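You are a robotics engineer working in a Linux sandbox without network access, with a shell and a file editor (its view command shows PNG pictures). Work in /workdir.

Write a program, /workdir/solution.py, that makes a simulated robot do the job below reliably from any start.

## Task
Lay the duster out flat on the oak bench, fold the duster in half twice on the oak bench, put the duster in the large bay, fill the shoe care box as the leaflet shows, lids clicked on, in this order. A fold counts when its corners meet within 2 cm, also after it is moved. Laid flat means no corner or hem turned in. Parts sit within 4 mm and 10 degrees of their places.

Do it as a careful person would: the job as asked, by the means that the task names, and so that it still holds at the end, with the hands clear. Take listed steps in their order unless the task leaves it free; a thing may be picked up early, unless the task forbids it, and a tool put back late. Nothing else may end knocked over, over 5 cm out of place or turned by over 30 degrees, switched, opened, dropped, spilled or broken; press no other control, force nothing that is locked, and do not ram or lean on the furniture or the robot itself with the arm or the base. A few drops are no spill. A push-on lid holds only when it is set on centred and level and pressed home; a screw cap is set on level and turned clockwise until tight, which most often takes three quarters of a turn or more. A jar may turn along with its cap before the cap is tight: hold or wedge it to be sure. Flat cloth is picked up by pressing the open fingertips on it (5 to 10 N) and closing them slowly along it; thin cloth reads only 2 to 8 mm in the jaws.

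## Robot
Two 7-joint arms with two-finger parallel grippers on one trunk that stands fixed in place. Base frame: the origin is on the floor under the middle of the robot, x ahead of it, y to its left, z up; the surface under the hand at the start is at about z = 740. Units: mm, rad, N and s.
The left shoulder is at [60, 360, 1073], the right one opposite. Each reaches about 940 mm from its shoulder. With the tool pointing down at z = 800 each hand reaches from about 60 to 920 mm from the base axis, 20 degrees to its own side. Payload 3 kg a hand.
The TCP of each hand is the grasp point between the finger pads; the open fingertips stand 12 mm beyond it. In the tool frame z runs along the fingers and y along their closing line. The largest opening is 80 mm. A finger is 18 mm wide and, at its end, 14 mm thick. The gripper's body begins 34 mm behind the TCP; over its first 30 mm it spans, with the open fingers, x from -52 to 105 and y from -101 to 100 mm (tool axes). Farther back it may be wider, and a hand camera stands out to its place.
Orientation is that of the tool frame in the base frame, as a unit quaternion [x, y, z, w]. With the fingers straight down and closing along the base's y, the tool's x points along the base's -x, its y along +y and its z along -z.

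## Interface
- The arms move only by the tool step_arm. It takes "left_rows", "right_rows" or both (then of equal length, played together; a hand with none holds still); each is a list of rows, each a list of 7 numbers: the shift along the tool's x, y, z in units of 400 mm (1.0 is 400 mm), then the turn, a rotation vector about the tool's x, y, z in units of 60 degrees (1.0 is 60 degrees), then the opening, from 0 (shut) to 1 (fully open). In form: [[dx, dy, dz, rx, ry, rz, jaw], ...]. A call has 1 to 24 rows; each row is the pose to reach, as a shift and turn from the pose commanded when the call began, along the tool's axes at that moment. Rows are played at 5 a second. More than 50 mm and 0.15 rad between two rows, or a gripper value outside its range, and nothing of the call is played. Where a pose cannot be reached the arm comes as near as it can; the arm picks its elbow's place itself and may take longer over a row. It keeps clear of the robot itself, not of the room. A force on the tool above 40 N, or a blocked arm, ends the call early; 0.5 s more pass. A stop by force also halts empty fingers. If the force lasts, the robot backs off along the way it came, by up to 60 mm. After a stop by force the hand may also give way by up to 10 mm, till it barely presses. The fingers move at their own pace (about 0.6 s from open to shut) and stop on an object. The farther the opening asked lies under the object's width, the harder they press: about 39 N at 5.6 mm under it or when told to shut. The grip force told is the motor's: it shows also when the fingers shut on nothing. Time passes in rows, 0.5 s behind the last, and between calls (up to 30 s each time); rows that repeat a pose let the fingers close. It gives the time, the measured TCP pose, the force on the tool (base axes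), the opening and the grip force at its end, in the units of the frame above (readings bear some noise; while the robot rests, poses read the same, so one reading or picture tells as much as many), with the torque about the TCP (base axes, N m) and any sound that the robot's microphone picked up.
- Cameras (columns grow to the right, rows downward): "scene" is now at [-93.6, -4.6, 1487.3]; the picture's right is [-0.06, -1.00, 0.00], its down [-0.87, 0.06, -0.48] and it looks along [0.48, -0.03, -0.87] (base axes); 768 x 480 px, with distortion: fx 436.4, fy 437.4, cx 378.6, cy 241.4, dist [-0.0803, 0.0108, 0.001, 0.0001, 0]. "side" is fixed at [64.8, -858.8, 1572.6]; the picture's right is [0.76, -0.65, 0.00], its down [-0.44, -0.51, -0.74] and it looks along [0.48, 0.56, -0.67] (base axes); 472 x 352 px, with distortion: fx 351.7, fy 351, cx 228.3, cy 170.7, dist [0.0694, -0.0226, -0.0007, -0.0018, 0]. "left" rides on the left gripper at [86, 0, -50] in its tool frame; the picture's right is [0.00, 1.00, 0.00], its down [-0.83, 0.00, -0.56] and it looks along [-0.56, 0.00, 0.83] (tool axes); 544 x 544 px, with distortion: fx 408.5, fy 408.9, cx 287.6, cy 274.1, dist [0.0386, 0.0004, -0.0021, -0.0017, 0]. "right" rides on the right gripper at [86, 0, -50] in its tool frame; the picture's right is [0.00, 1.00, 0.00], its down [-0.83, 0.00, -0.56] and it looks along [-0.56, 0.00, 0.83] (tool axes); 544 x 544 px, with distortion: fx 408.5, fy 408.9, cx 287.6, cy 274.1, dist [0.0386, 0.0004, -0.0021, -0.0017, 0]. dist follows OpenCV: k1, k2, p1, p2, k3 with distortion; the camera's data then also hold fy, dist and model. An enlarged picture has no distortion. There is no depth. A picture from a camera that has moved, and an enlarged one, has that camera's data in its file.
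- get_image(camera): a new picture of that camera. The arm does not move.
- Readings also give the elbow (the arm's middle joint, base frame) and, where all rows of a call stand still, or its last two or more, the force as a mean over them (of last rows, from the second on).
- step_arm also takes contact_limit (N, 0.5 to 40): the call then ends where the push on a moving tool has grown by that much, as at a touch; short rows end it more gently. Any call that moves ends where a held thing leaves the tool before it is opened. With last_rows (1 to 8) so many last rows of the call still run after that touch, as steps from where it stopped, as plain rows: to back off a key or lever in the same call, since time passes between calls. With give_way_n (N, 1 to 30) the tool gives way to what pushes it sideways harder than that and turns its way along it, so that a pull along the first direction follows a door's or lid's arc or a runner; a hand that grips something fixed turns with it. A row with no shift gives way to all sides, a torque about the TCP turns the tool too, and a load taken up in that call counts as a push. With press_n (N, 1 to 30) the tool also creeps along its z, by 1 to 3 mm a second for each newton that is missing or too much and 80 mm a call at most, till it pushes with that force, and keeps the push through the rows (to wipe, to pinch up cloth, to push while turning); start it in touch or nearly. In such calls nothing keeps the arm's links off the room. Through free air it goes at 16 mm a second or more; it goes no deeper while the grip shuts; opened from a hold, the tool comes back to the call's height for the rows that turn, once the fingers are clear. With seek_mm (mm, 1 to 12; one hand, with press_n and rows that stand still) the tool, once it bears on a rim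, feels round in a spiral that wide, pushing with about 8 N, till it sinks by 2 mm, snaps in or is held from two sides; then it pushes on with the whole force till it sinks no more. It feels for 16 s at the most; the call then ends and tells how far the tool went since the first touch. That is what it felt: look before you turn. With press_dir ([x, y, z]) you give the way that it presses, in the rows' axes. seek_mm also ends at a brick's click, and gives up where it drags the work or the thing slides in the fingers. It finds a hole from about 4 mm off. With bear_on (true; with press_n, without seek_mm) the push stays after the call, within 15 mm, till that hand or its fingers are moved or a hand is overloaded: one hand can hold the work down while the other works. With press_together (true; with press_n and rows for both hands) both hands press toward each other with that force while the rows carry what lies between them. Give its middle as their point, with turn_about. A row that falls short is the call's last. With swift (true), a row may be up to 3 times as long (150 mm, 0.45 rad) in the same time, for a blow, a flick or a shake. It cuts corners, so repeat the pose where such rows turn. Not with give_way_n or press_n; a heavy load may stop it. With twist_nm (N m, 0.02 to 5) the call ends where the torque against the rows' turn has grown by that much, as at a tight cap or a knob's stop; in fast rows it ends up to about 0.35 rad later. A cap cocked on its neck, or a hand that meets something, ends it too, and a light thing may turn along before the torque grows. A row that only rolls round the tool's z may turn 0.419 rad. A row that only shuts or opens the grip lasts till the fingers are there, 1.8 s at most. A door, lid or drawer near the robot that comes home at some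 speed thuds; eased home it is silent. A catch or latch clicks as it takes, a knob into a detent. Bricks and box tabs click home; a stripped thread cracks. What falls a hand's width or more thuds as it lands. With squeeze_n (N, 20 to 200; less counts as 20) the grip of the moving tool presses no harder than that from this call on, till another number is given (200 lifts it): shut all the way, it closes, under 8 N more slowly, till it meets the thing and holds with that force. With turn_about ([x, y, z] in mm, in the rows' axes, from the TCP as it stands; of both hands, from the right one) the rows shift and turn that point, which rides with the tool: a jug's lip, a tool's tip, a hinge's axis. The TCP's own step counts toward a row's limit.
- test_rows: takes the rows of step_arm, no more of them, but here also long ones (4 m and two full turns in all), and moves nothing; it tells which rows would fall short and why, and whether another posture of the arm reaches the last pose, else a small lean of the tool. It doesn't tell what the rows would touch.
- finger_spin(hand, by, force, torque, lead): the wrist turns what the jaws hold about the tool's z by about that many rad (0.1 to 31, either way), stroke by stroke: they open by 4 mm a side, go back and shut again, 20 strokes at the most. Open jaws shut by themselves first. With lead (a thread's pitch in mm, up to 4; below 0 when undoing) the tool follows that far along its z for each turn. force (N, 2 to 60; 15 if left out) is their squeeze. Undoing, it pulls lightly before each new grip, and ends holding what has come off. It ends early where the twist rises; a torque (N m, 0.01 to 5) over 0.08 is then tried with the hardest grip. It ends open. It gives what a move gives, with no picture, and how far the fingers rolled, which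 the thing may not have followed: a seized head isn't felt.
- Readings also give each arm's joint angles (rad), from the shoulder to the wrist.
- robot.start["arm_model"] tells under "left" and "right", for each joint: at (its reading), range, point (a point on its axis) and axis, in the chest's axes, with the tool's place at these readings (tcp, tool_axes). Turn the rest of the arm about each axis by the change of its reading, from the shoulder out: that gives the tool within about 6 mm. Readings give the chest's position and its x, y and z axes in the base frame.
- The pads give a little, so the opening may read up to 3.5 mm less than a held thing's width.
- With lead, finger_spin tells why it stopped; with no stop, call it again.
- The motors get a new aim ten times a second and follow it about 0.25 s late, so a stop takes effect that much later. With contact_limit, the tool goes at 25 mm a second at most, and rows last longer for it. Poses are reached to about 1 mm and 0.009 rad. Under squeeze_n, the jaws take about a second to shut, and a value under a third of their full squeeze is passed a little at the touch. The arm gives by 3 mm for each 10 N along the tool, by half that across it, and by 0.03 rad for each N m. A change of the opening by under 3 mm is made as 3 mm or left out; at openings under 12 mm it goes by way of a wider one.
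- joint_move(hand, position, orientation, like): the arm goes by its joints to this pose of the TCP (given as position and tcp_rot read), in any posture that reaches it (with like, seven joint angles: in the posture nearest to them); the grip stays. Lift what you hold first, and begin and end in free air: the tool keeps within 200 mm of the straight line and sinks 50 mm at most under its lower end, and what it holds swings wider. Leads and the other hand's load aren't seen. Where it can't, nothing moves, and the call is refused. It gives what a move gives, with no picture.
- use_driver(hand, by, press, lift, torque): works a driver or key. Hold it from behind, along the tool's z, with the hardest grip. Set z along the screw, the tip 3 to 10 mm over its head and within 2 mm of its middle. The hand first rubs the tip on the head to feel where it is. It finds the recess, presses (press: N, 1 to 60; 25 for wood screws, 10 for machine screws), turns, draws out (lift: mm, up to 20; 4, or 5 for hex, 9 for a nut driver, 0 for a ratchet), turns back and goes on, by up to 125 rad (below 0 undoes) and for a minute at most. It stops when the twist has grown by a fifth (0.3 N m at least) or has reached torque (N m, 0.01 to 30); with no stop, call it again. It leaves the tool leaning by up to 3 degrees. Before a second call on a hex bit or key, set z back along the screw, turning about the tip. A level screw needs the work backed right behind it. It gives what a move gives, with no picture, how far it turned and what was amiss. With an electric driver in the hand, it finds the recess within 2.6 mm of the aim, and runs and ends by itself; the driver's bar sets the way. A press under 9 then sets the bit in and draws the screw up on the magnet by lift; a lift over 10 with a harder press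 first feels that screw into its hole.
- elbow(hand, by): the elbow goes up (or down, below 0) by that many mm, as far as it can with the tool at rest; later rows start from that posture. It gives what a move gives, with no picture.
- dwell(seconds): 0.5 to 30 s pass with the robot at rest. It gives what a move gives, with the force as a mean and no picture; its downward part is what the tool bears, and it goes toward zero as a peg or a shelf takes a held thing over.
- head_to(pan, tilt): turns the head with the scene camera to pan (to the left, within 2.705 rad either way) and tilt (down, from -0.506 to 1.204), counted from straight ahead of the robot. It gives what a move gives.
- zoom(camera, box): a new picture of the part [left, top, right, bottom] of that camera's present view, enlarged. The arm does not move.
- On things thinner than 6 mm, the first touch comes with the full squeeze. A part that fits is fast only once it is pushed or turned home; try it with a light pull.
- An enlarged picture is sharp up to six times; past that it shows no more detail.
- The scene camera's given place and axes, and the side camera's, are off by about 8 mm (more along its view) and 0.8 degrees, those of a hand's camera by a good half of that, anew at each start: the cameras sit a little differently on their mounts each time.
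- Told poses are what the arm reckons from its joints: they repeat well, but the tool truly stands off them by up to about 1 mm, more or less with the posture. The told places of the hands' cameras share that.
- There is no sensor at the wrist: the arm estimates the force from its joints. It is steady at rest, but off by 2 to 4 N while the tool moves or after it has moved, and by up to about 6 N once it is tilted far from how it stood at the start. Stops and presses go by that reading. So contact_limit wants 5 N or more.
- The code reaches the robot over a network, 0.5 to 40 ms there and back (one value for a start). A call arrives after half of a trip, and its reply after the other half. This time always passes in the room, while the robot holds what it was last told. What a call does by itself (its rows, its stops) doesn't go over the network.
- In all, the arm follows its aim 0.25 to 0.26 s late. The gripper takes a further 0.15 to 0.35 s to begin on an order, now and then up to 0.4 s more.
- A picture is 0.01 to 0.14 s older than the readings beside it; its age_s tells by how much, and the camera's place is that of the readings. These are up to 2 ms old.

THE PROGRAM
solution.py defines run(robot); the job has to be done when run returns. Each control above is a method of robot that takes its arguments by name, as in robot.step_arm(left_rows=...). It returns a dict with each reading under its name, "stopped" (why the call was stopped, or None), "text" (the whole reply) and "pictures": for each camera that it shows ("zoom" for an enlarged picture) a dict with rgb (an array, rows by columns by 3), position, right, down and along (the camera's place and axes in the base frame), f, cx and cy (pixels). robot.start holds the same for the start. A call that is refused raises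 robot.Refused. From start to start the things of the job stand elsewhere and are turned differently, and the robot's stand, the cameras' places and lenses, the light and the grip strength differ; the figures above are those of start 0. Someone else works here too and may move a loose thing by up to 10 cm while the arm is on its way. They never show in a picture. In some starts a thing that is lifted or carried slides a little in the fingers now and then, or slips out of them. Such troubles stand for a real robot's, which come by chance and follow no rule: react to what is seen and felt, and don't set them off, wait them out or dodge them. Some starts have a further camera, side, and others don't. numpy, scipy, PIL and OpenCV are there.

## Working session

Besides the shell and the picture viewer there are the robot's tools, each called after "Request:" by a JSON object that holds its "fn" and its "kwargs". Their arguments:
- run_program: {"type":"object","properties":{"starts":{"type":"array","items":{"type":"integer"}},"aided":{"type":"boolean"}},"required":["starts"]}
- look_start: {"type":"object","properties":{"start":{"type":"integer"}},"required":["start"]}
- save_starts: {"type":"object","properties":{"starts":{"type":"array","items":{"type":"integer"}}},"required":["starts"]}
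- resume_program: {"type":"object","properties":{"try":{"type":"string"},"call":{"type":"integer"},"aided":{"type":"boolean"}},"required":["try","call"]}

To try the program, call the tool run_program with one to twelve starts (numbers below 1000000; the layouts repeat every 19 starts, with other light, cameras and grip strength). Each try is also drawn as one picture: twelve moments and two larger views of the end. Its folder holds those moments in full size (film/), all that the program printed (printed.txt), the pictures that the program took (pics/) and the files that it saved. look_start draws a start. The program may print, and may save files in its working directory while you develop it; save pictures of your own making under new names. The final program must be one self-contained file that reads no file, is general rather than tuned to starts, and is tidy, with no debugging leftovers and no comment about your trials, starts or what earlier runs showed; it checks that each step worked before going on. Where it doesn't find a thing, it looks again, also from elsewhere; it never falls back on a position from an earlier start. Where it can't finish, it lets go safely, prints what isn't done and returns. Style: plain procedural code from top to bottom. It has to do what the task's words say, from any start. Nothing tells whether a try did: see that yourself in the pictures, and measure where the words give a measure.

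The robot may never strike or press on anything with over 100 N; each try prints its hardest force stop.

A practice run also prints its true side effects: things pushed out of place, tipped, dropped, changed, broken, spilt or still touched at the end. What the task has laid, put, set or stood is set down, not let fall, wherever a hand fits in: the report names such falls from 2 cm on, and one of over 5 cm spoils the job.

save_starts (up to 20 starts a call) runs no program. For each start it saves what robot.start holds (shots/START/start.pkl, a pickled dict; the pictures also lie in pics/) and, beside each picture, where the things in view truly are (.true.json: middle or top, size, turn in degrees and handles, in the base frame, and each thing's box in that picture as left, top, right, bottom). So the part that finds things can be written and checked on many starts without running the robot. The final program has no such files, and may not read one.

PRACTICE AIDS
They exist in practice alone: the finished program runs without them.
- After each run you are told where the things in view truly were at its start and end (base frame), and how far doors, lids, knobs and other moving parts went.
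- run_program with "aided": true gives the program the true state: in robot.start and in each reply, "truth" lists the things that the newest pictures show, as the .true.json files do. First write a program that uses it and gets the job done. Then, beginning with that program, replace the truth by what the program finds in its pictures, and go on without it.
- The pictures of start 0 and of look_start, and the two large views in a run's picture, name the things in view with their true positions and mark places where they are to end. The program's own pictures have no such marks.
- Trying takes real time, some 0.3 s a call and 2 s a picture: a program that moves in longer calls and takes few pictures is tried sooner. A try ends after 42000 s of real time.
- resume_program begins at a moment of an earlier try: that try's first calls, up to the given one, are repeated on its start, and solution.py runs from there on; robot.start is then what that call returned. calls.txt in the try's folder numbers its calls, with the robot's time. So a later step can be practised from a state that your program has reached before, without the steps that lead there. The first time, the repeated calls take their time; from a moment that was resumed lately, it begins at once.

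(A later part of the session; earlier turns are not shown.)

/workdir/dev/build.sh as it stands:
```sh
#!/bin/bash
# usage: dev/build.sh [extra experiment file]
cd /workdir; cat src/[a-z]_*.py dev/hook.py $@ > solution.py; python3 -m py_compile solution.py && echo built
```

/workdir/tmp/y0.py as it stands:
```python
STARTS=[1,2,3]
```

```bash
cd /workdir; dev/build.sh tmp/y0.py; N=2 P=0.1 python3 dev/stub.py 049_start133 1 2 3 2>&1 | cut -c1-200; python3 dev/strip.py; wc -l solution.py; python3 -m py_compile solution.py; grep -n "note\|_dev\|truth\|variant" solution.py | grep -v "Notes anew\|and notes where" | head; cp solution.py dev/clean_087.py; cp -r src dev/src_087
```

```text
built
1 ok 603.7 500
500|604 PRINT All done.
500|604 END real 24.2

2 ok 794.1 663
663|794 PRINT All done.
663|794 END real 25.8

3 ok 619.9 509
509|620 PRINT All done.
509|620 END real 21.0

undefined set()
unused top ['run'] set()
lines 1741 longest 130 over 130: 0
1740 solution.py
```

Request:
{"fn": "run_program", "kwargs": {"starts": [2014,2016,2017,2019,2020,2021,2022,2023,2025,2027,2029,2031]}}

```text
start 2014: the program ran to its end; ended at 664 s after 459 calls; force stops 0; side effects: none; picture: runs/087_start2014/film.png
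truly, at the start (base frame, mm): duster middle [439.0, -38.0, 758.0], its own corners [[504.0, -127.0, 757.0], [449.0, -74.0, 741.0], [364.0, -21.0, 741.0], [402.0, -136.0, 746.0]], 27% lying open; oak bench top [645.0, -62.0, 740.0], turned -90.0 degrees; large bay top [488.0, -406.0, 748.0], turned -96.0 degrees; shoe care box middle [550.0, -412.0, 758.0], turned -96.0 degrees; polish tin middle [471.0, 247.0, 755.0], turned -94.0 degrees; polish tin middle [482.0, 397.0, 755.0], turned -94.0 degrees; polish tin middle [476.0, 322.0, 755.0], turned -94.0 degrees; polish dauber middle [692.0, 326.0, 790.0], turned -94.0 degrees; polish dauber middle [697.0, 386.0, 790.0], turned -94.0 degrees; shining brush middle [631.0, 270.0, 763.0], turned -94.0 degrees; polish lid middle [561.0, 316.0, 750.0], turned -94.0 degrees; polish lid middle [555.0, 241.0, 750.0], turned -94.0 degrees; polish lid middle [567.0, 390.0, 750.0], turned -94.0 degrees; polish tray middle [576.0, 315.0, 756.0], turned -94.0 degrees; shoe care leaflet middle [775.0, -62.0, 873.0], turned -90.0 degrees; yellow t-shirt middle [742.0, 549.0, 772.0], its own corners (two of the hem, then the upper outer ends) [[821.0, 553.0, 741.0], [749.0, 545.0, 741.0], [693.0, 648.0, 741.0], [796.0, 472.0, 741.0]], the middle of its top edge [658.0, 572.0, 745.0], 20% lying open
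truly, at the end (base frame, mm): duster middle [491.0, -409.0, 752.0], its own corners [[428.0, -333.0, 752.0], [431.0, -332.0, 749.0], [431.0, -332.0, 754.0], [434.0, -331.0, 754.0]], 26% lying open; oak bench top [645.0, -62.0, 740.0], turned -90.0 degrees; large bay top [489.0, -407.0, 748.0], turned -96.0 degrees; shoe care box middle [551.0, -413.0, 758.0], turned -96.0 degrees; polish tin middle [630.0, -354.0, 758.0], turned -89.0 degrees; polish tin middle [624.0, -420.0, 758.0], turned -90.0 degrees; polish tin middle [616.0, -486.0, 758.0], turned -90.0 degrees; polish dauber middle [693.0, -342.0, 793.0], turned -85.0 degrees; polish dauber middle [677.0, -508.0, 793.0], turned -94.0 degrees; shining brush middle [685.0, -426.0, 766.0], turned -96.0 degrees; polish lid middle [630.0, -354.0, 767.0], turned -90.0 degrees; polish lid middle [624.0, -420.0, 767.0], turned -89.0 degrees; polish lid middle [616.0, -486.0, 767.0], turned -93.0 degrees; polish tray middle [576.0, 315.0, 756.0], turned -94.0 degrees; yellow t-shirt middle [742.0, 549.0, 772.0], its own corners (two of the hem, then the upper outer ends) [[821.0, 553.0, 741.0], [749.0, 545.0, 741.0], [693.0, 648.0, 741.0], [796.0, 472.0, 741.0]], the middle of its top edge [658.0, 572.0, 745.0], 20% lying open
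All done.

start 2016: the program ran to its end; ended at 735 s after 494 calls; force stops 0; side effects: none; picture: runs/087_start2016/film.png
truly, at the start (base frame, mm): duster middle [539.0, 62.0, 758.0], its own corners [[604.0, -27.0, 757.0], [549.0, 26.0, 741.0], [464.0, 79.0, 741.0], [502.0, -36.0, 746.0]], 27% lying open; oak bench top [745.0, 38.0, 740.0], turned -90.0 degrees; large bay top [617.0, -260.0, 748.0], turned -98.0 degrees; shoe care box middle [679.0, -268.0, 758.0], turned -98.0 degrees; polish tin middle [560.0, 293.0, 755.0], turned -90.0 degrees; polish tin middle [560.0, 443.0, 755.0], turned -90.0 degrees; polish tin middle [560.0, 368.0, 755.0], turned -90.0 degrees; polish dauber middle [775.0, 388.0, 790.0], turned -90.0 degrees; polish dauber middle [775.0, 448.0, 790.0], turned -90.0 degrees; shining brush middle [718.0, 328.0, 763.0], turned -90.0 degrees; polish lid middle [645.0, 368.0, 750.0], turned -90.0 degrees; polish lid middle [645.0, 293.0, 750.0], turned -90.0 degrees; polish lid middle [645.0, 443.0, 750.0], turned -90.0 degrees; polish tray middle [660.0, 368.0, 756.0], turned -90.0 degrees; shoe care leaflet middle [875.0, 38.0, 873.0], turned -90.0 degrees
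truly, at the end (base frame, mm): duster middle [620.0, -268.0, 752.0], its own corners [[560.0, -190.0, 751.0], [562.0, -190.0, 749.0], [564.0, -190.0, 754.0], [567.0, -189.0, 753.0]], 26% lying open; oak bench top [745.0, 38.0, 740.0], turned -90.0 degrees; large bay top [618.0, -263.0, 748.0], turned -98.0 degrees; shoe care box middle [680.0, -272.0, 758.0], turned -98.0 degrees; polish tin middle [761.0, -217.0, 758.0], turned -87.0 degrees; polish tin middle [752.0, -282.0, 758.0], turned -86.0 degrees; polish tin middle [743.0, -347.0, 758.0], turned -86.0 degrees; polish dauber middle [825.0, -209.0, 793.0], turned -83.0 degrees; polish dauber middle [801.0, -374.0, 793.0], turned -90.0 degrees; shining brush middle [813.0, -290.0, 766.0], turned -97.0 degrees; polish lid middle [761.0, -217.0, 767.0], turned -95.0 degrees; polish lid middle [752.0, -282.0, 767.0], turned -87.0 degrees; polish lid middle [743.0, -347.0, 767.0], turned -86.0 degrees; polish tray middle [660.0, 368.0, 756.0], turned -90.0 degrees
All done.

start 2017: the program ran to its end; ended at 665 s after 453 calls; force stops 0; side effects: none; picture: runs/087_start2017/film.png
truly, at the start (base frame, mm): duster middle [539.0, -38.0, 758.0], its own corners [[604.0, -127.0, 757.0], [549.0, -74.0, 741.0], [464.0, -21.0, 741.0], [502.0, -136.0, 746.0]], 27% lying open; oak bench top [745.0, -62.0, 740.0], turned -90.0 degrees; large bay top [568.0, -354.0, 748.0], turned -105.0 degrees; shoe care box middle [629.0, -370.0, 758.0], turned -105.0 degrees; polish tin middle [574.0, 218.0, 755.0], turned -91.0 degrees; polish tin middle [576.0, 368.0, 755.0], turned -91.0 degrees; polish tin middle [575.0, 293.0, 755.0], turned -91.0 degrees; polish dauber middle [790.0,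 310.0, 790.0], turned -91.0 degrees; polish dauber middle [791.0, 370.0, 790.0], turned -91.0 degrees; shining brush middle [733.0, 251.0, 763.0], turned -91.0 degrees; polish lid middle [660.0, 292.0, 750.0], turned -91.0 degrees; polish lid middle [659.0, 217.0, 750.0], turned -91.0 degrees; polish lid middle [661.0, 367.0, 750.0], turned -91.0 degrees; polish tray middle [675.0, 292.0, 756.0], turned -91.0 degrees; shoe care leaflet middle [875.0, -62.0, 873.0], turned -90.0 degrees
truly, at the end (base frame, mm): duster middle [574.0, -360.0, 752.0], its own corners [[526.0, -273.0, 750.0], [528.0, -274.0, 749.0], [529.0, -273.0, 754.0], [533.0, -272.0, 753.0]], 26% lying open; oak bench top [745.0, -62.0, 740.0], turned -90.0 degrees; large bay top [569.0, -354.0, 748.0], turned -105.0 degrees; shoe care box middle [629.0, -370.0, 758.0], turned -105.0 degrees; polish tin middle [717.0, -326.0, 758.0], turned -95.0 degrees; polish tin middle [698.0, -389.0, 758.0], turned -94.0 degrees; polish tin middle [681.0, -454.0, 758.0], turned -91.0 degrees; polish dauber middle [780.0, -325.0, 793.0], turned -86.0 degrees; polish dauber middle [738.0, -486.0, 793.0], turned -91.0 degrees; shining brush middle [759.0, -405.0, 766.0], turned -105.0 degrees; polish lid middle [717.0, -326.0, 767.0], turned -95.0 degrees; polish lid middle [698.0, -389.0, 767.0], turned -95.0 degrees; polish lid middle [681.0, -454.0, 767.0], turned -91.0 degrees; polish tray middle [675.0, 292.0, 756.0], turned -91.0 degrees
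All done.

start 2019: the program ran to its end; ended at 747 s after 521 calls; force stops 0; side effects: none; picture: runs/087_start2019/film.png
truly, at the start (base frame, mm): duster middle [489.0, 62.0, 758.0], its own corners [[554.0, -27.0, 757.0], [499.0, 26.0, 741.0], [414.0, 79.0, 741.0], [452.0, -36.0, 746.0]], 27% lying open; oak bench top [695.0, 38.0, 740.0], turned -90.0 degrees; large bay top [540.0, -304.0, 748.0], turned -97.0 degrees; shoe care box middle [602.0, -312.0, 758.0], turned -97.0 degrees; polish tin middle [507.0, 316.0, 755.0], turned -95.0 degrees; polish tin middle [520.0, 466.0, 755.0], turned -95.0 degrees; polish tin middle [513.0, 391.0, 755.0], turned -95.0 degrees; polish dauber middle [729.0, 392.0, 790.0], turned -95.0 degrees; polish dauber middle [735.0, 452.0, 790.0], turned -95.0 degrees; shining brush middle [667.0, 337.0, 763.0], turned -95.0 degrees; polish lid middle [598.0, 383.0, 750.0], turned -95.0 degrees; polish lid middle [592.0, 309.0, 750.0], turned -95.0 degrees; polish lid middle [605.0, 458.0, 750.0], turned -95.0 degrees; polish tray middle [613.0, 382.0, 756.0], turned -95.0 degrees; shoe care leaflet middle [825.0, 38.0, 873.0], turned -90.0 degrees
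truly, at the end (base frame, mm): duster middle [545.0, -306.0, 752.0], its own corners [[485.0, -228.0, 751.0], [490.0, -227.0, 749.0], [488.0, -228.0, 753.0], [491.0, -227.0, 753.0]], 26% lying open; oak bench top [695.0, 38.0, 740.0], turned -90.0 degrees; large bay top [540.0, -304.0, 748.0], turned -97.0 degrees; shoe care box middle [602.0, -312.0, 758.0], turned -97.0 degrees; polish tin middle [683.0, -255.0, 758.0], turned -87.0 degrees; polish tin middle [673.0, -321.0, 758.0], turned -93.0 degrees; polish tin middle [666.0, -386.0, 758.0], turned -91.0 degrees; polish dauber middle [746.0, -246.0, 793.0], turned 11.0 degrees; polish dauber middle [725.0, -411.0, 793.0], turned -95.0 degrees; shining brush middle [736.0, -329.0, 766.0], turned -97.0 degrees; polish lid middle [683.0, -255.0, 767.0], turned -98.0 degrees; polish lid middle [673.0, -321.0, 767.0], turned -94.0 degrees; polish lid middle [666.0, -386.0, 767.0], turned -91.0 degrees; polish tray middle [613.0, 379.0, 756.0], turned -96.0 degrees
All done.

start 2020: the program ran to its end; ended at 860 s after 545 calls; force stops 0; side effects: none; picture: runs/087_start2020/film.png
truly, at the start (base frame, mm): duster middle [439.0, 12.0, 758.0], its own corners [[504.0, -77.0, 757.0], [449.0, -24.0, 741.0], [364.0, 29.0, 741.0], [402.0, -86.0, 746.0]], 27% lying open; oak bench top [645.0, -12.0, 740.0], turned -90.0 degrees; large bay top [481.0, -314.0, 748.0], turned -121.0 degrees; shoe care box middle [535.0, -346.0, 758.0], turned -121.0 degrees; polish tin middle [474.0, 269.0, 755.0], turned -90.0 degrees; polish tin middle [473.0, 419.0, 755.0], turned -90.0 degrees; polish tin middle [473.0, 344.0, 755.0], turned -90.0 degrees; polish dauber middle [688.0, 365.0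, 790.0], turned -90.0 degrees; polish dauber middle [688.0, 425.0, 790.0], turned -90.0 degrees; shining brush middle [632.0, 305.0, 763.0], turned -90.0 degrees; polish lid middle [558.0, 344.0, 750.0], turned -90.0 degrees; polish lid middle [559.0, 269.0, 750.0], turned -90.0 degrees; polish lid middle [558.0, 419.0, 750.0], turned -90.0 degrees; polish tray middle [573.0, 344.0, 756.0], turned -90.0 degrees; shoe care leaflet middle [775.0, -12.0, 873.0], turned -90.0 degrees; yellow t-shirt middle [742.0, 599.0, 772.0], its own corners (two of the hem, then the upper outer ends) [[821.0, 603.0, 741.0], [749.0, 595.0, 741.0], [693.0, 697.0, 741.0], [797.0, 522.0, 741.0]], the middle of its top edge [658.0, 621.0, 745.0], 20% lying open
truly, at the end (base frame, mm): duster middle [482.0, -317.0, 752.0], its own corners [[453.0, -221.0, 750.0], [459.0, -224.0, 749.0], [456.0, -224.0, 753.0], [460.0, -222.0, 752.0]], 26% lying open; oak bench top [645.0, -12.0, 740.0], turned -90.0 degrees; large bay top [481.0, -314.0, 748.0], turned -121.0 degrees; shoe care box middle [535.0, -346.0, 758.0], turned -121.0 degrees; polish tin middle [631.0, -326.0, 758.0], turned -109.0 degrees; polish tin middle [598.0, -382.0, 758.0], turned -112.0 degrees; polish tin middle [564.0, -440.0, 758.0], turned -114.0 degrees; polish dauber middle [693.0, -344.0, 793.0], turned -84.0 degrees; polish dauber middle [608.0, -486.0, 793.0], turned -107.0 degrees; shining brush middle [651.0, -414.0, 766.0], turned -120.0 degrees; polish lid middle [631.0, -326.0, 767.0], turned -114.0 degrees; polish lid middle [598.0, -382.0, 767.0], turned -109.0 degrees; polish lid middle [564.0, -440.0, 767.0], turned -109.0 degrees; polish tray middle [573.0, 344.0, 756.0], turned -90.0 degrees; yellow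 t-shirt middle [742.0, 599.0, 772.0], its own corners (two of the hem, then the upper outer ends) [[821.0, 603.0, 741.0], [749.0, 595.0, 741.0], [693.0, 697.0, 741.0], [797.0, 522.0, 741.0]], the middle of its top edge [658.0, 621.0, 745.0], 20% lying open
All done.

start 2021: the program ran to its end; ended at 675 s after 458 calls; force stops 3, the hardest at 40 N; side effects: none; picture: runs/087_start2021/film.png
truly, at the start (base frame, mm): duster middle [439.0, -38.0, 758.0], its own corners [[504.0, -127.0, 757.0], [449.0, -74.0, 741.0], [364.0, -21.0, 741.0], [402.0, -136.0, 746.0]], 27% lying open; oak bench top [645.0, -62.0, 740.0], turned -90.0 degrees; large bay top [466.0, -317.0, 748.0], turned -117.0 degrees; shoe care box middle [522.0, -345.0, 758.0], turned -117.0 degrees; polish tin middle [493.0, 231.0, 755.0], turned -91.0 degrees; polish tin middle [494.0, 381.0, 755.0], turned -91.0 degrees; polish tin middle [493.0, 306.0, 755.0], turned -91.0 degrees; polish dauber middle [709.0, 324.0, 790.0], turned -91.0 degrees; polish dauber middle [709.0, 384.0, 790.0], turned -91.0 degrees; shining brush middle [651.0, 264.0, 763.0], turned -91.0 degrees; polish lid middle [578.0, 305.0, 750.0], turned -91.0 degrees; polish lid middle [578.0, 230.0, 750.0], turned -91.0 degrees; polish lid middle [579.0, 380.0, 750.0], turned -91.0 degrees; polish tray middle [593.0, 305.0, 756.0], turned -91.0 degrees; shoe care leaflet middle [781.0, -58.0, 873.0], turned -90.0 degrees
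truly, at the end (base frame, mm): duster middle [470.0, -316.0, 752.0], its own corners [[456.0, -215.0, 750.0], [445.0, -228.0, 749.0], [440.0, -227.0, 751.0], [453.0, -218.0, 752.0]], 27% lying open; oak bench top [645.0, -62.0, 740.0], turned -90.0 degrees; large bay top [467.0, -318.0, 748.0], turned -117.0 degrees; shoe care box middle [522.0, -346.0, 758.0], turned -117.0 degrees; polish tin middle [617.0, -321.0, 758.0], turned -109.0 degrees; polish tin middle [588.0, -379.0, 758.0], turned -106.0 degrees; polish tin middle [557.0, -438.0, 758.0], turned -107.0 degrees; polish dauber middle [680.0, -333.0, 793.0], turned -80.0 degrees; polish dauber middle [604.0, -482.0, 793.0], turned -89.0 degrees; shining brush middle [642.0, -406.0, 766.0], turned -116.0 degrees; polish lid middle [617.0, -321.0, 767.0], turned -107.0 degrees; polish lid middle [588.0, -379.0, 767.0], turned -107.0 degrees; polish lid middle [557.0, -438.0, 767.0], turned -108.0 degrees; polish tray middle [593.0, 304.0, 756.0], turned -91.0 degrees; yellow t-shirt middle [742.0, 549.0, 772.0], its own corners (two of the hem, then the upper outer ends) [[821.0, 553.0, 741.0], [749.0, 545.0, 741.0], [693.0, 648.0, 741.0], [796.0, 472.0, 741.0]], the middle of its top edge [658.0, 572.0, 745.0], 20% lying open
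All done.

start 2022: the program ran to its end; ended at 878 s after 571 calls; force stops 0; side effects: none; picture: runs/087_start2022/film.png
truly, at the start (base frame, mm): duster middle [439.0, -38.0, 758.0], its own corners [[504.0, -127.0, 757.0], [449.0, -74.0, 741.0], [364.0, -21.0, 741.0], [402.0, -136.0, 746.0]], 27% lying open; oak bench top [645.0, -62.0, 740.0], turned -90.0 degrees; large bay top [444.0, -378.0, 748.0], turned -102.0 degrees; shoe care box middle [505.0, -391.0, 758.0], turned -102.0 degrees; polish tin middle [467.0, 229.0, 755.0], turned -94.0 degrees; polish tin middle [478.0, 378.0, 755.0], turned -94.0 degrees; polish tin middle [473.0, 304.0, 755.0], turned -94.0 degrees; polish dauber middle [689.0, 307.0, 790.0], turned -94.0 degrees; polish dauber middle [693.0, 367.0, 790.0], turned -94.0 degrees; shining brush middle [627.0, 252.0, 763.0], turned -94.0 degrees; polish lid middle [558.0, 297.0, 750.0], turned -94.0 degrees; polish lid middle [552.0, 222.0, 750.0], turned -94.0 degrees; polish lid middle [563.0, 372.0, 750.0], turned -94.0 degrees; polish tray middle [573.0, 296.0, 756.0], turned -94.0 degrees; shoe care leaflet middle [775.0, -62.0, 873.0], turned -90.0 degrees
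truly, at the end (base frame, mm): duster middle [445.0, -375.0, 753.0], its own corners [[414.0, -284.0, 753.0], [401.0, -295.0, 749.0], [389.0, -297.0, 749.0], [402.0, -284.0, 751.0]], 27% lying open; oak bench top [645.0, -62.0, 740.0], turned -90.0 degrees; large bay top [444.0, -379.0, 748.0], turned -103.0 degrees; shoe care box middle [505.0, -393.0, 758.0], turned -103.0 degrees; polish tin middle [590.0, -344.0, 758.0], turned -96.0 degrees; polish tin middle [574.0, -408.0, 758.0], turned -97.0 degrees; polish tin middle [561.0, -473.0, 758.0], turned -100.0 degrees; polish dauber middle [653.0, -342.0, 793.0], turned 66.0 degrees; polish dauber middle [618.0, -503.0, 793.0], turned 101.0 degrees; shining brush middle [637.0, -423.0, 766.0], turned -102.0 degrees; polish lid middle [590.0, -344.0, 767.0], turned -96.0 degrees; polish lid middle [574.0, -408.0, 767.0], turned -98.0 degrees; polish lid middle [561.0, -473.0, 767.0], turned -96.0 degrees; polish tray middle [573.0, 296.0, 756.0], turned -94.0 degrees; yellow t-shirt middle [742.0, 549.0, 772.0], its own corners (two of the hem, then the upper outer ends) [[821.0, 553.0, 741.0], [749.0, 545.0, 741.0], [693.0, 648.0, 741.0], [796.0, 472.0, 741.0]], the middle of its top edge [658.0, 572.0, 745.0], 20% lying open
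All done.

start 2023: the program ran to its end; ended at 720 s after 469 calls; force stops 0; side effects: none; picture: runs/087_start2023/film.png
truly, at the start (base frame, mm): duster middle [489.0, 62.0, 758.0], its own corners [[554.0, -27.0, 757.0], [499.0, 26.0, 741.0], [414.0, 79.0, 741.0], [452.0, -36.0, 746.0]], 27% lying open; oak bench top [695.0, 38.0, 740.0], turned -90.0 degrees; large bay top [555.0, -264.0, 748.0], turned -121.0 degrees; shoe care box middle [609.0, -296.0, 758.0], turned -121.0 degrees; polish tin middle [538.0, 334.0, 755.0], turned -93.0 degrees; polish tin middle [546.0, 484.0, 755.0], turned -93.0 degrees; polish tin middle [542.0, 409.0, 755.0], turned -93.0 degrees; polish dauber middle [758.0, 418.0, 790.0], turned -93.0 degrees; polish dauber middle [761.0, 478.0, 790.0], turned -93.0 degrees; shining brush middle [698.0, 361.0, 763.0], turned -93.0 degrees; polish lid middle [627.0, 405.0, 750.0], turned -93.0 degrees; polish lid middle [623.0, 330.0, 750.0], turned -93.0 degrees; polish lid middle [631.0, 480.0, 750.0], turned -93.0 degrees; shoe care leaflet middle [835.0, 43.0, 873.0], turned -90.0 degrees
truly, at the end (base frame, mm): duster middle [554.0, -265.0, 752.0], its own corners [[529.0, -170.0, 751.0], [533.0, -171.0, 749.0], [530.0, -170.0, 753.0], [532.0, -170.0, 753.0]], 26% lying open; oak bench top [695.0, 38.0, 740.0], turned -90.0 degrees; large bay top [555.0, -262.0, 748.0], turned -121.0 degrees; shoe care box middle [609.0, -295.0, 758.0], turned -121.0 degrees; polish tin middle [706.0, -275.0, 758.0], turned -108.0 degrees; polish tin middle [670.0, -330.0, 758.0], turned -113.0 degrees; polish tin middle [637.0, -389.0, 758.0], turned -115.0 degrees; polish dauber middle [767.0, -293.0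, 793.0], turned -87.0 degrees; polish dauber middle [680.0, -435.0, 793.0], turned -93.0 degrees; shining brush middle [723.0, -363.0, 766.0], turned -121.0 degrees; polish lid middle [706.0, -275.0, 767.0], turned -113.0 degrees; polish lid middle [670.0, -330.0, 767.0], turned -114.0 degrees; polish lid middle [637.0, -389.0, 767.0], turned -113.0 degrees; polish tray middle [642.0, 402.0, 756.0], turned -94.0 degrees
All done.

start 2025: the program ran to its end; ended at 713 s after 475 calls; force stops 0; side effects: none; picture: runs/087_start2025/film.png
truly, at the start (base frame, mm): duster middle [439.0, -88.0, 758.0], its own corners [[504.0, -177.0, 757.0], [449.0, -124.0, 741.0], [364.0, -71.0, 741.0], [402.0, -186.0, 746.0]], 27% lying open; oak bench top [645.0, -112.0, 740.0], turned -90.0 degrees; large bay top [478.0, -354.0, 748.0], turned -117.0 degrees; shoe care box middle [534.0, -382.0, 758.0], turned -117.0 degrees; polish tin middle [478.0, 170.0, 755.0], turned -87.0 degrees; polish tin middle [470.0, 319.0, 755.0], turned -87.0 degrees; polish tin middle [474.0, 245.0, 755.0], turned -87.0 degrees; polish dauber middle [688.0, 276.0, 790.0], turned -87.0 degrees; polish dauber middle [685.0, 336.0, 790.0], turned -87.0 degrees; shining brush middle [634.0, 213.0, 763.0], turned -87.0 degrees; polish lid middle [559.0, 249.0, 750.0], turned -87.0 degrees; polish lid middle [563.0, 174.0, 750.0], turned -87.0 degrees; polish lid middle [555.0, 324.0, 750.0], turned -87.0 degrees; shoe care leaflet middle [775.0, -112.0, 873.0], turned -90.0 degrees; polish tray middle [574.0, 250.0, 756.0], turned -87.0 degrees
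truly, at the end (base frame, mm): duster middle [481.0, -355.0, 752.0], its own corners [[453.0, -262.0, 753.0], [457.0, -262.0, 749.0], [454.0, -260.0, 756.0], [459.0, -261.0, 755.0]], 26% lying open; oak bench top [645.0, -112.0, 740.0], turned -90.0 degrees; large bay top [478.0, -353.0, 748.0], turned -117.0 degrees; shoe care box middle [533.0, -382.0, 758.0], turned -117.0 degrees; polish tin middle [628.0, -356.0, 758.0], turned -104.0 degrees; polish tin middle [597.0, -414.0, 758.0], turned -106.0 degrees; polish tin middle [567.0, -474.0, 758.0], turned -104.0 degrees; polish dauber middle [690.0, -369.0, 793.0], turned -81.0 degrees; polish dauber middle [613.0, -517.0, 793.0], turned -85.0 degrees; shining brush middle [654.0, -444.0, 766.0], turned -117.0 degrees; polish lid middle [628.0, -356.0, 767.0], turned -104.0 degrees; polish lid middle [597.0, -414.0, 767.0], turned -107.0 degrees; polish lid middle [567.0, -474.0, 767.0], turned -101.0 degrees; polish tray middle [574.0, 250.0, 756.0], turned -87.0 degrees; yellow t-shirt middle [742.0, 499.0, 772.0], its own corners (two of the hem, then the upper outer ends) [[821.0, 503.0, 741.0], [749.0, 495.0, 741.0], [693.0, 598.0, 741.0], [797.0, 422.0, 741.0]], the middle of its top edge [658.0, 522.0, 745.0], 20% lying open; shoe care leaflet middle [775.0, -112.0, 873.0], turned -90.0 degrees
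All done.

start 2027: the program ran to its end; ended at 865 s after 599 calls; force stops 2, the hardest at 40 N; side effects: none; picture: runs/087_start2027/film.png
truly, at the start (base frame, mm): duster middle [489.0, -38.0, 758.0], its own corners [[554.0, -127.0, 757.0], [499.0, -74.0, 741.0], [414.0, -21.0, 741.0], [452.0, -136.0, 746.0]], 27% lying open; oak bench top [695.0, -62.0, 740.0], turned -90.0 degrees; large bay top [545.0, -414.0, 748.0], turned -86.0 degrees; shoe care box middle [607.0, -409.0, 758.0], turned -86.0 degrees; polish tin middle [508.0, 211.0, 755.0], turned -93.0 degrees; polish tin middle [515.0, 360.0, 755.0], turned -93.0 degrees; polish tin middle [511.0, 285.0, 755.0], turned -93.0 degrees; polish dauber middle [727.0, 296.0, 790.0], turned -93.0 degrees; polish dauber middle [730.0, 356.0, 790.0], turned -93.0 degrees; shining brush middle [667.0, 238.0, 763.0], turned -93.0 degrees; polish lid middle [596.0, 282.0, 750.0], turned -93.0 degrees; polish lid middle [593.0, 207.0, 750.0], turned -93.0 degrees; polish lid middle [600.0, 357.0, 750.0], turned -93.0 degrees; polish tray middle [611.0, 281.0, 756.0], turned -93.0 degrees; shoe care leaflet middle [825.0, -62.0, 873.0], turned -90.0 degrees
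truly, at the end (base frame, mm): duster middle [542.0, -403.0, 752.0], its own corners [[475.0, -325.0, 750.0], [472.0, -338.0, 749.0], [472.0, -343.0, 758.0], [479.0, -326.0, 752.0]], 27% lying open; oak bench top [695.0, -62.0, 740.0], turned -90.0 degrees; large bay top [543.0, -406.0, 748.0], turned -87.0 degrees; shoe care box middle [606.0, -403.0, 758.0], turned -87.0 degrees; polish tin middle [675.0, -334.0, 758.0], turned -79.0 degrees; polish tin middle [677.0, -399.0, 758.0], turned -78.0 degrees; polish tin middle [682.0, -465.0, 758.0], turned -81.0 degrees; polish dauber middle [621.0, -314.0, 774.0], turned -134.0 degrees; polish dauber middle [744.0, -479.0, 793.0], turned -94.0 degrees; shining brush middle [740.0, -397.0, 766.0], turned -87.0 degrees; polish lid middle [675.0, -334.0, 767.0], turned -79.0 degrees; polish lid middle [677.0, -399.0, 767.0], turned -77.0 degrees; polish lid middle [682.0, -465.0, 767.0], turned -79.0 degrees; polish tray middle [611.0, 281.0, 756.0], turned -93.0 degrees; yellow t-shirt middle [792.0, 549.0, 772.0], its own corners (two of the hem, then the upper outer ends) [[871.0, 553.0, 741.0], [799.0, 545.0, 741.0], [743.0, 647.0, 741.0], [847.0, 472.0, 741.0]], the middle of its top edge [708.0, 571.0, 745.0], 20% lying open
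Stopped: the black dauber does not go into its place
Not done: the black dauber

start 2029: the program ran to its end; ended at 842 s after 585 calls; force stops 0; side effects: none; picture: runs/087_start2029/film.png
truly, at the start (base frame, mm): duster middle [589.0, 12.0, 758.0], its own corners [[654.0, -77.0, 757.0], [599.0, -23.0, 741.0], [514.0, 29.0, 741.0], [552.0, -86.0, 746.0]], 27% lying open; oak bench top [795.0, -12.0, 740.0], turned -90.0 degrees; large bay top [605.0, -251.0, 748.0], turned -112.0 degrees; shoe care box middle [664.0, -274.0, 758.0], turned -112.0 degrees; polish tin middle [608.0, 295.0, 755.0], turned -98.0 degrees; polish tin middle [629.0, 443.0, 755.0], turned -98.0 degrees; polish tin middle [619.0, 369.0, 755.0], turned -98.0 degrees; polish dauber middle [835.0, 359.0, 790.0], turned -98.0 degrees; polish dauber middle [843.0, 418.0, 790.0], turned -98.0 degrees; shining brush middle [770.0, 307.0, 763.0], turned -98.0 degrees; polish lid middle [703.0, 357.0, 750.0], turned -98.0 degrees; polish lid middle [692.0, 283.0, 750.0], turned -98.0 degrees; polish lid middle [713.0, 431.0, 750.0], turned -98.0 degrees; polish tray middle [718.0, 355.0, 756.0], turned -98.0 degrees
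truly, at the end (base frame, mm): duster middle [609.0, -252.0, 752.0], its own corners [[572.0, -160.0, 750.0], [577.0, -163.0, 749.0], [573.0, -163.0, 754.0], [576.0, -160.0, 752.0]], 27% lying open; oak bench top [795.0, -12.0, 740.0], turned -90.0 degrees; large bay top [605.0, -251.0, 748.0], turned -112.0 degrees; shoe care box middle [663.0, -274.0, 758.0], turned -112.0 degrees; polish tin middle [755.0, -239.0, 758.0], turned -105.0 degrees; polish tin middle [729.0, -299.0, 758.0], turned -109.0 degrees; polish tin middle [704.0, -362.0, 758.0], turned -103.0 degrees; polish dauber middle [818.0, -246.0, 793.0], turned -116.0 degrees; polish dauber middle [756.0, -400.0, 793.0], turned -97.0 degrees; shining brush middle [788.0, -323.0, 767.0], turned -112.0 degrees; polish lid middle [755.0, -239.0, 767.0], turned -105.0 degrees; polish lid middle [729.0, -299.0, 767.0], turned -107.0 degrees; polish lid middle [704.0, -362.0, 767.0], turned -108.0 degrees; polish tray middle [718.0, 355.0, 756.0], turned -98.0 degrees
All done.

start 2031: the program ran to its end; ended at 696 s after 461 calls; force stops 0; side effects: none; picture: runs/087_start2031/film.png
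truly, at the start (base frame, mm): duster middle [489.0, 12.0, 758.0], its own corners [[554.0, -77.0, 757.0], [499.0, -24.0, 741.0], [414.0, 29.0, 741.0], [452.0, -86.0, 746.0]], 27% lying open; oak bench top [695.0, -12.0, 740.0], turned -90.0 degrees; large bay top [531.0, -337.0, 748.0], turned -99.0 degrees; shoe care box middle [593.0, -347.0, 758.0], turned -99.0 degrees; polish tin middle [540.0, 257.0, 755.0], turned -82.0 degrees; polish tin middle [518.0, 405.0, 755.0], turned -82.0 degrees; polish tin middle [529.0, 331.0, 755.0], turned -82.0 degrees; polish dauber middle [739.0, 382.0, 790.0], turned -82.0 degrees; polish dauber middle [730.0, 441.0, 790.0], turned -82.0 degrees; shining brush middle [691.0, 314.0, 763.0], turned -82.0 degrees; polish lid middle [613.0, 343.0, 750.0], turned -82.0 degrees; polish lid middle [624.0, 269.0, 750.0], turned -82.0 degrees; polish lid middle [602.0, 418.0, 750.0], turned -82.0 degrees; shoe care leaflet middle [825.0, -12.0, 873.0], turned -90.0 degrees; polish tray middle [628.0, 346.0, 756.0], turned -82.0 degrees
truly, at the end (base frame, mm): duster middle [534.0, -339.0, 752.0], its own corners [[479.0, -259.0, 751.0], [482.0, -258.0, 749.0], [481.0, -258.0, 753.0], [484.0, -256.0, 753.0]], 26% lying open; oak bench top [695.0, -12.0, 740.0], turned -90.0 degrees; large bay top [530.0, -337.0, 748.0], turned -99.0 degrees; shoe care box middle [592.0, -347.0, 758.0], turned -99.0 degrees; polish tin middle [675.0, -294.0, 758.0], turned -79.0 degrees; polish tin middle [663.0, -358.0, 758.0], turned -78.0 degrees; polish tin middle [653.0, -423.0, 758.0], turned -80.0 degrees; polish dauber middle [738.0, -287.0, 793.0], turned -65.0 degrees; polish dauber middle [711.0, -451.0, 793.0], turned -80.0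 degrees; shining brush middle [725.0, -369.0, 766.0], turned -100.0 degrees; polish lid middle [675.0, -294.0, 767.0], turned -80.0 degrees; polish lid middle [663.0, -358.0, 767.0], turned -81.0 degrees; polish lid middle [653.0, -423.0, 767.0], turned -80.0 degrees; polish tray middle [628.0, 346.0, 756.0], turned -82.0 degrees
All done.
```

```bash
cd /workdir; ls runs | tail -15
```

```text
086_start603
086_start605
086_start607
087_start2014
087_start2016
087_start2017
087_start2019
087_start2020
087_start2021
087_start2022
087_start2023
087_start2025
087_start2027
087_start2029
087_start2031
```

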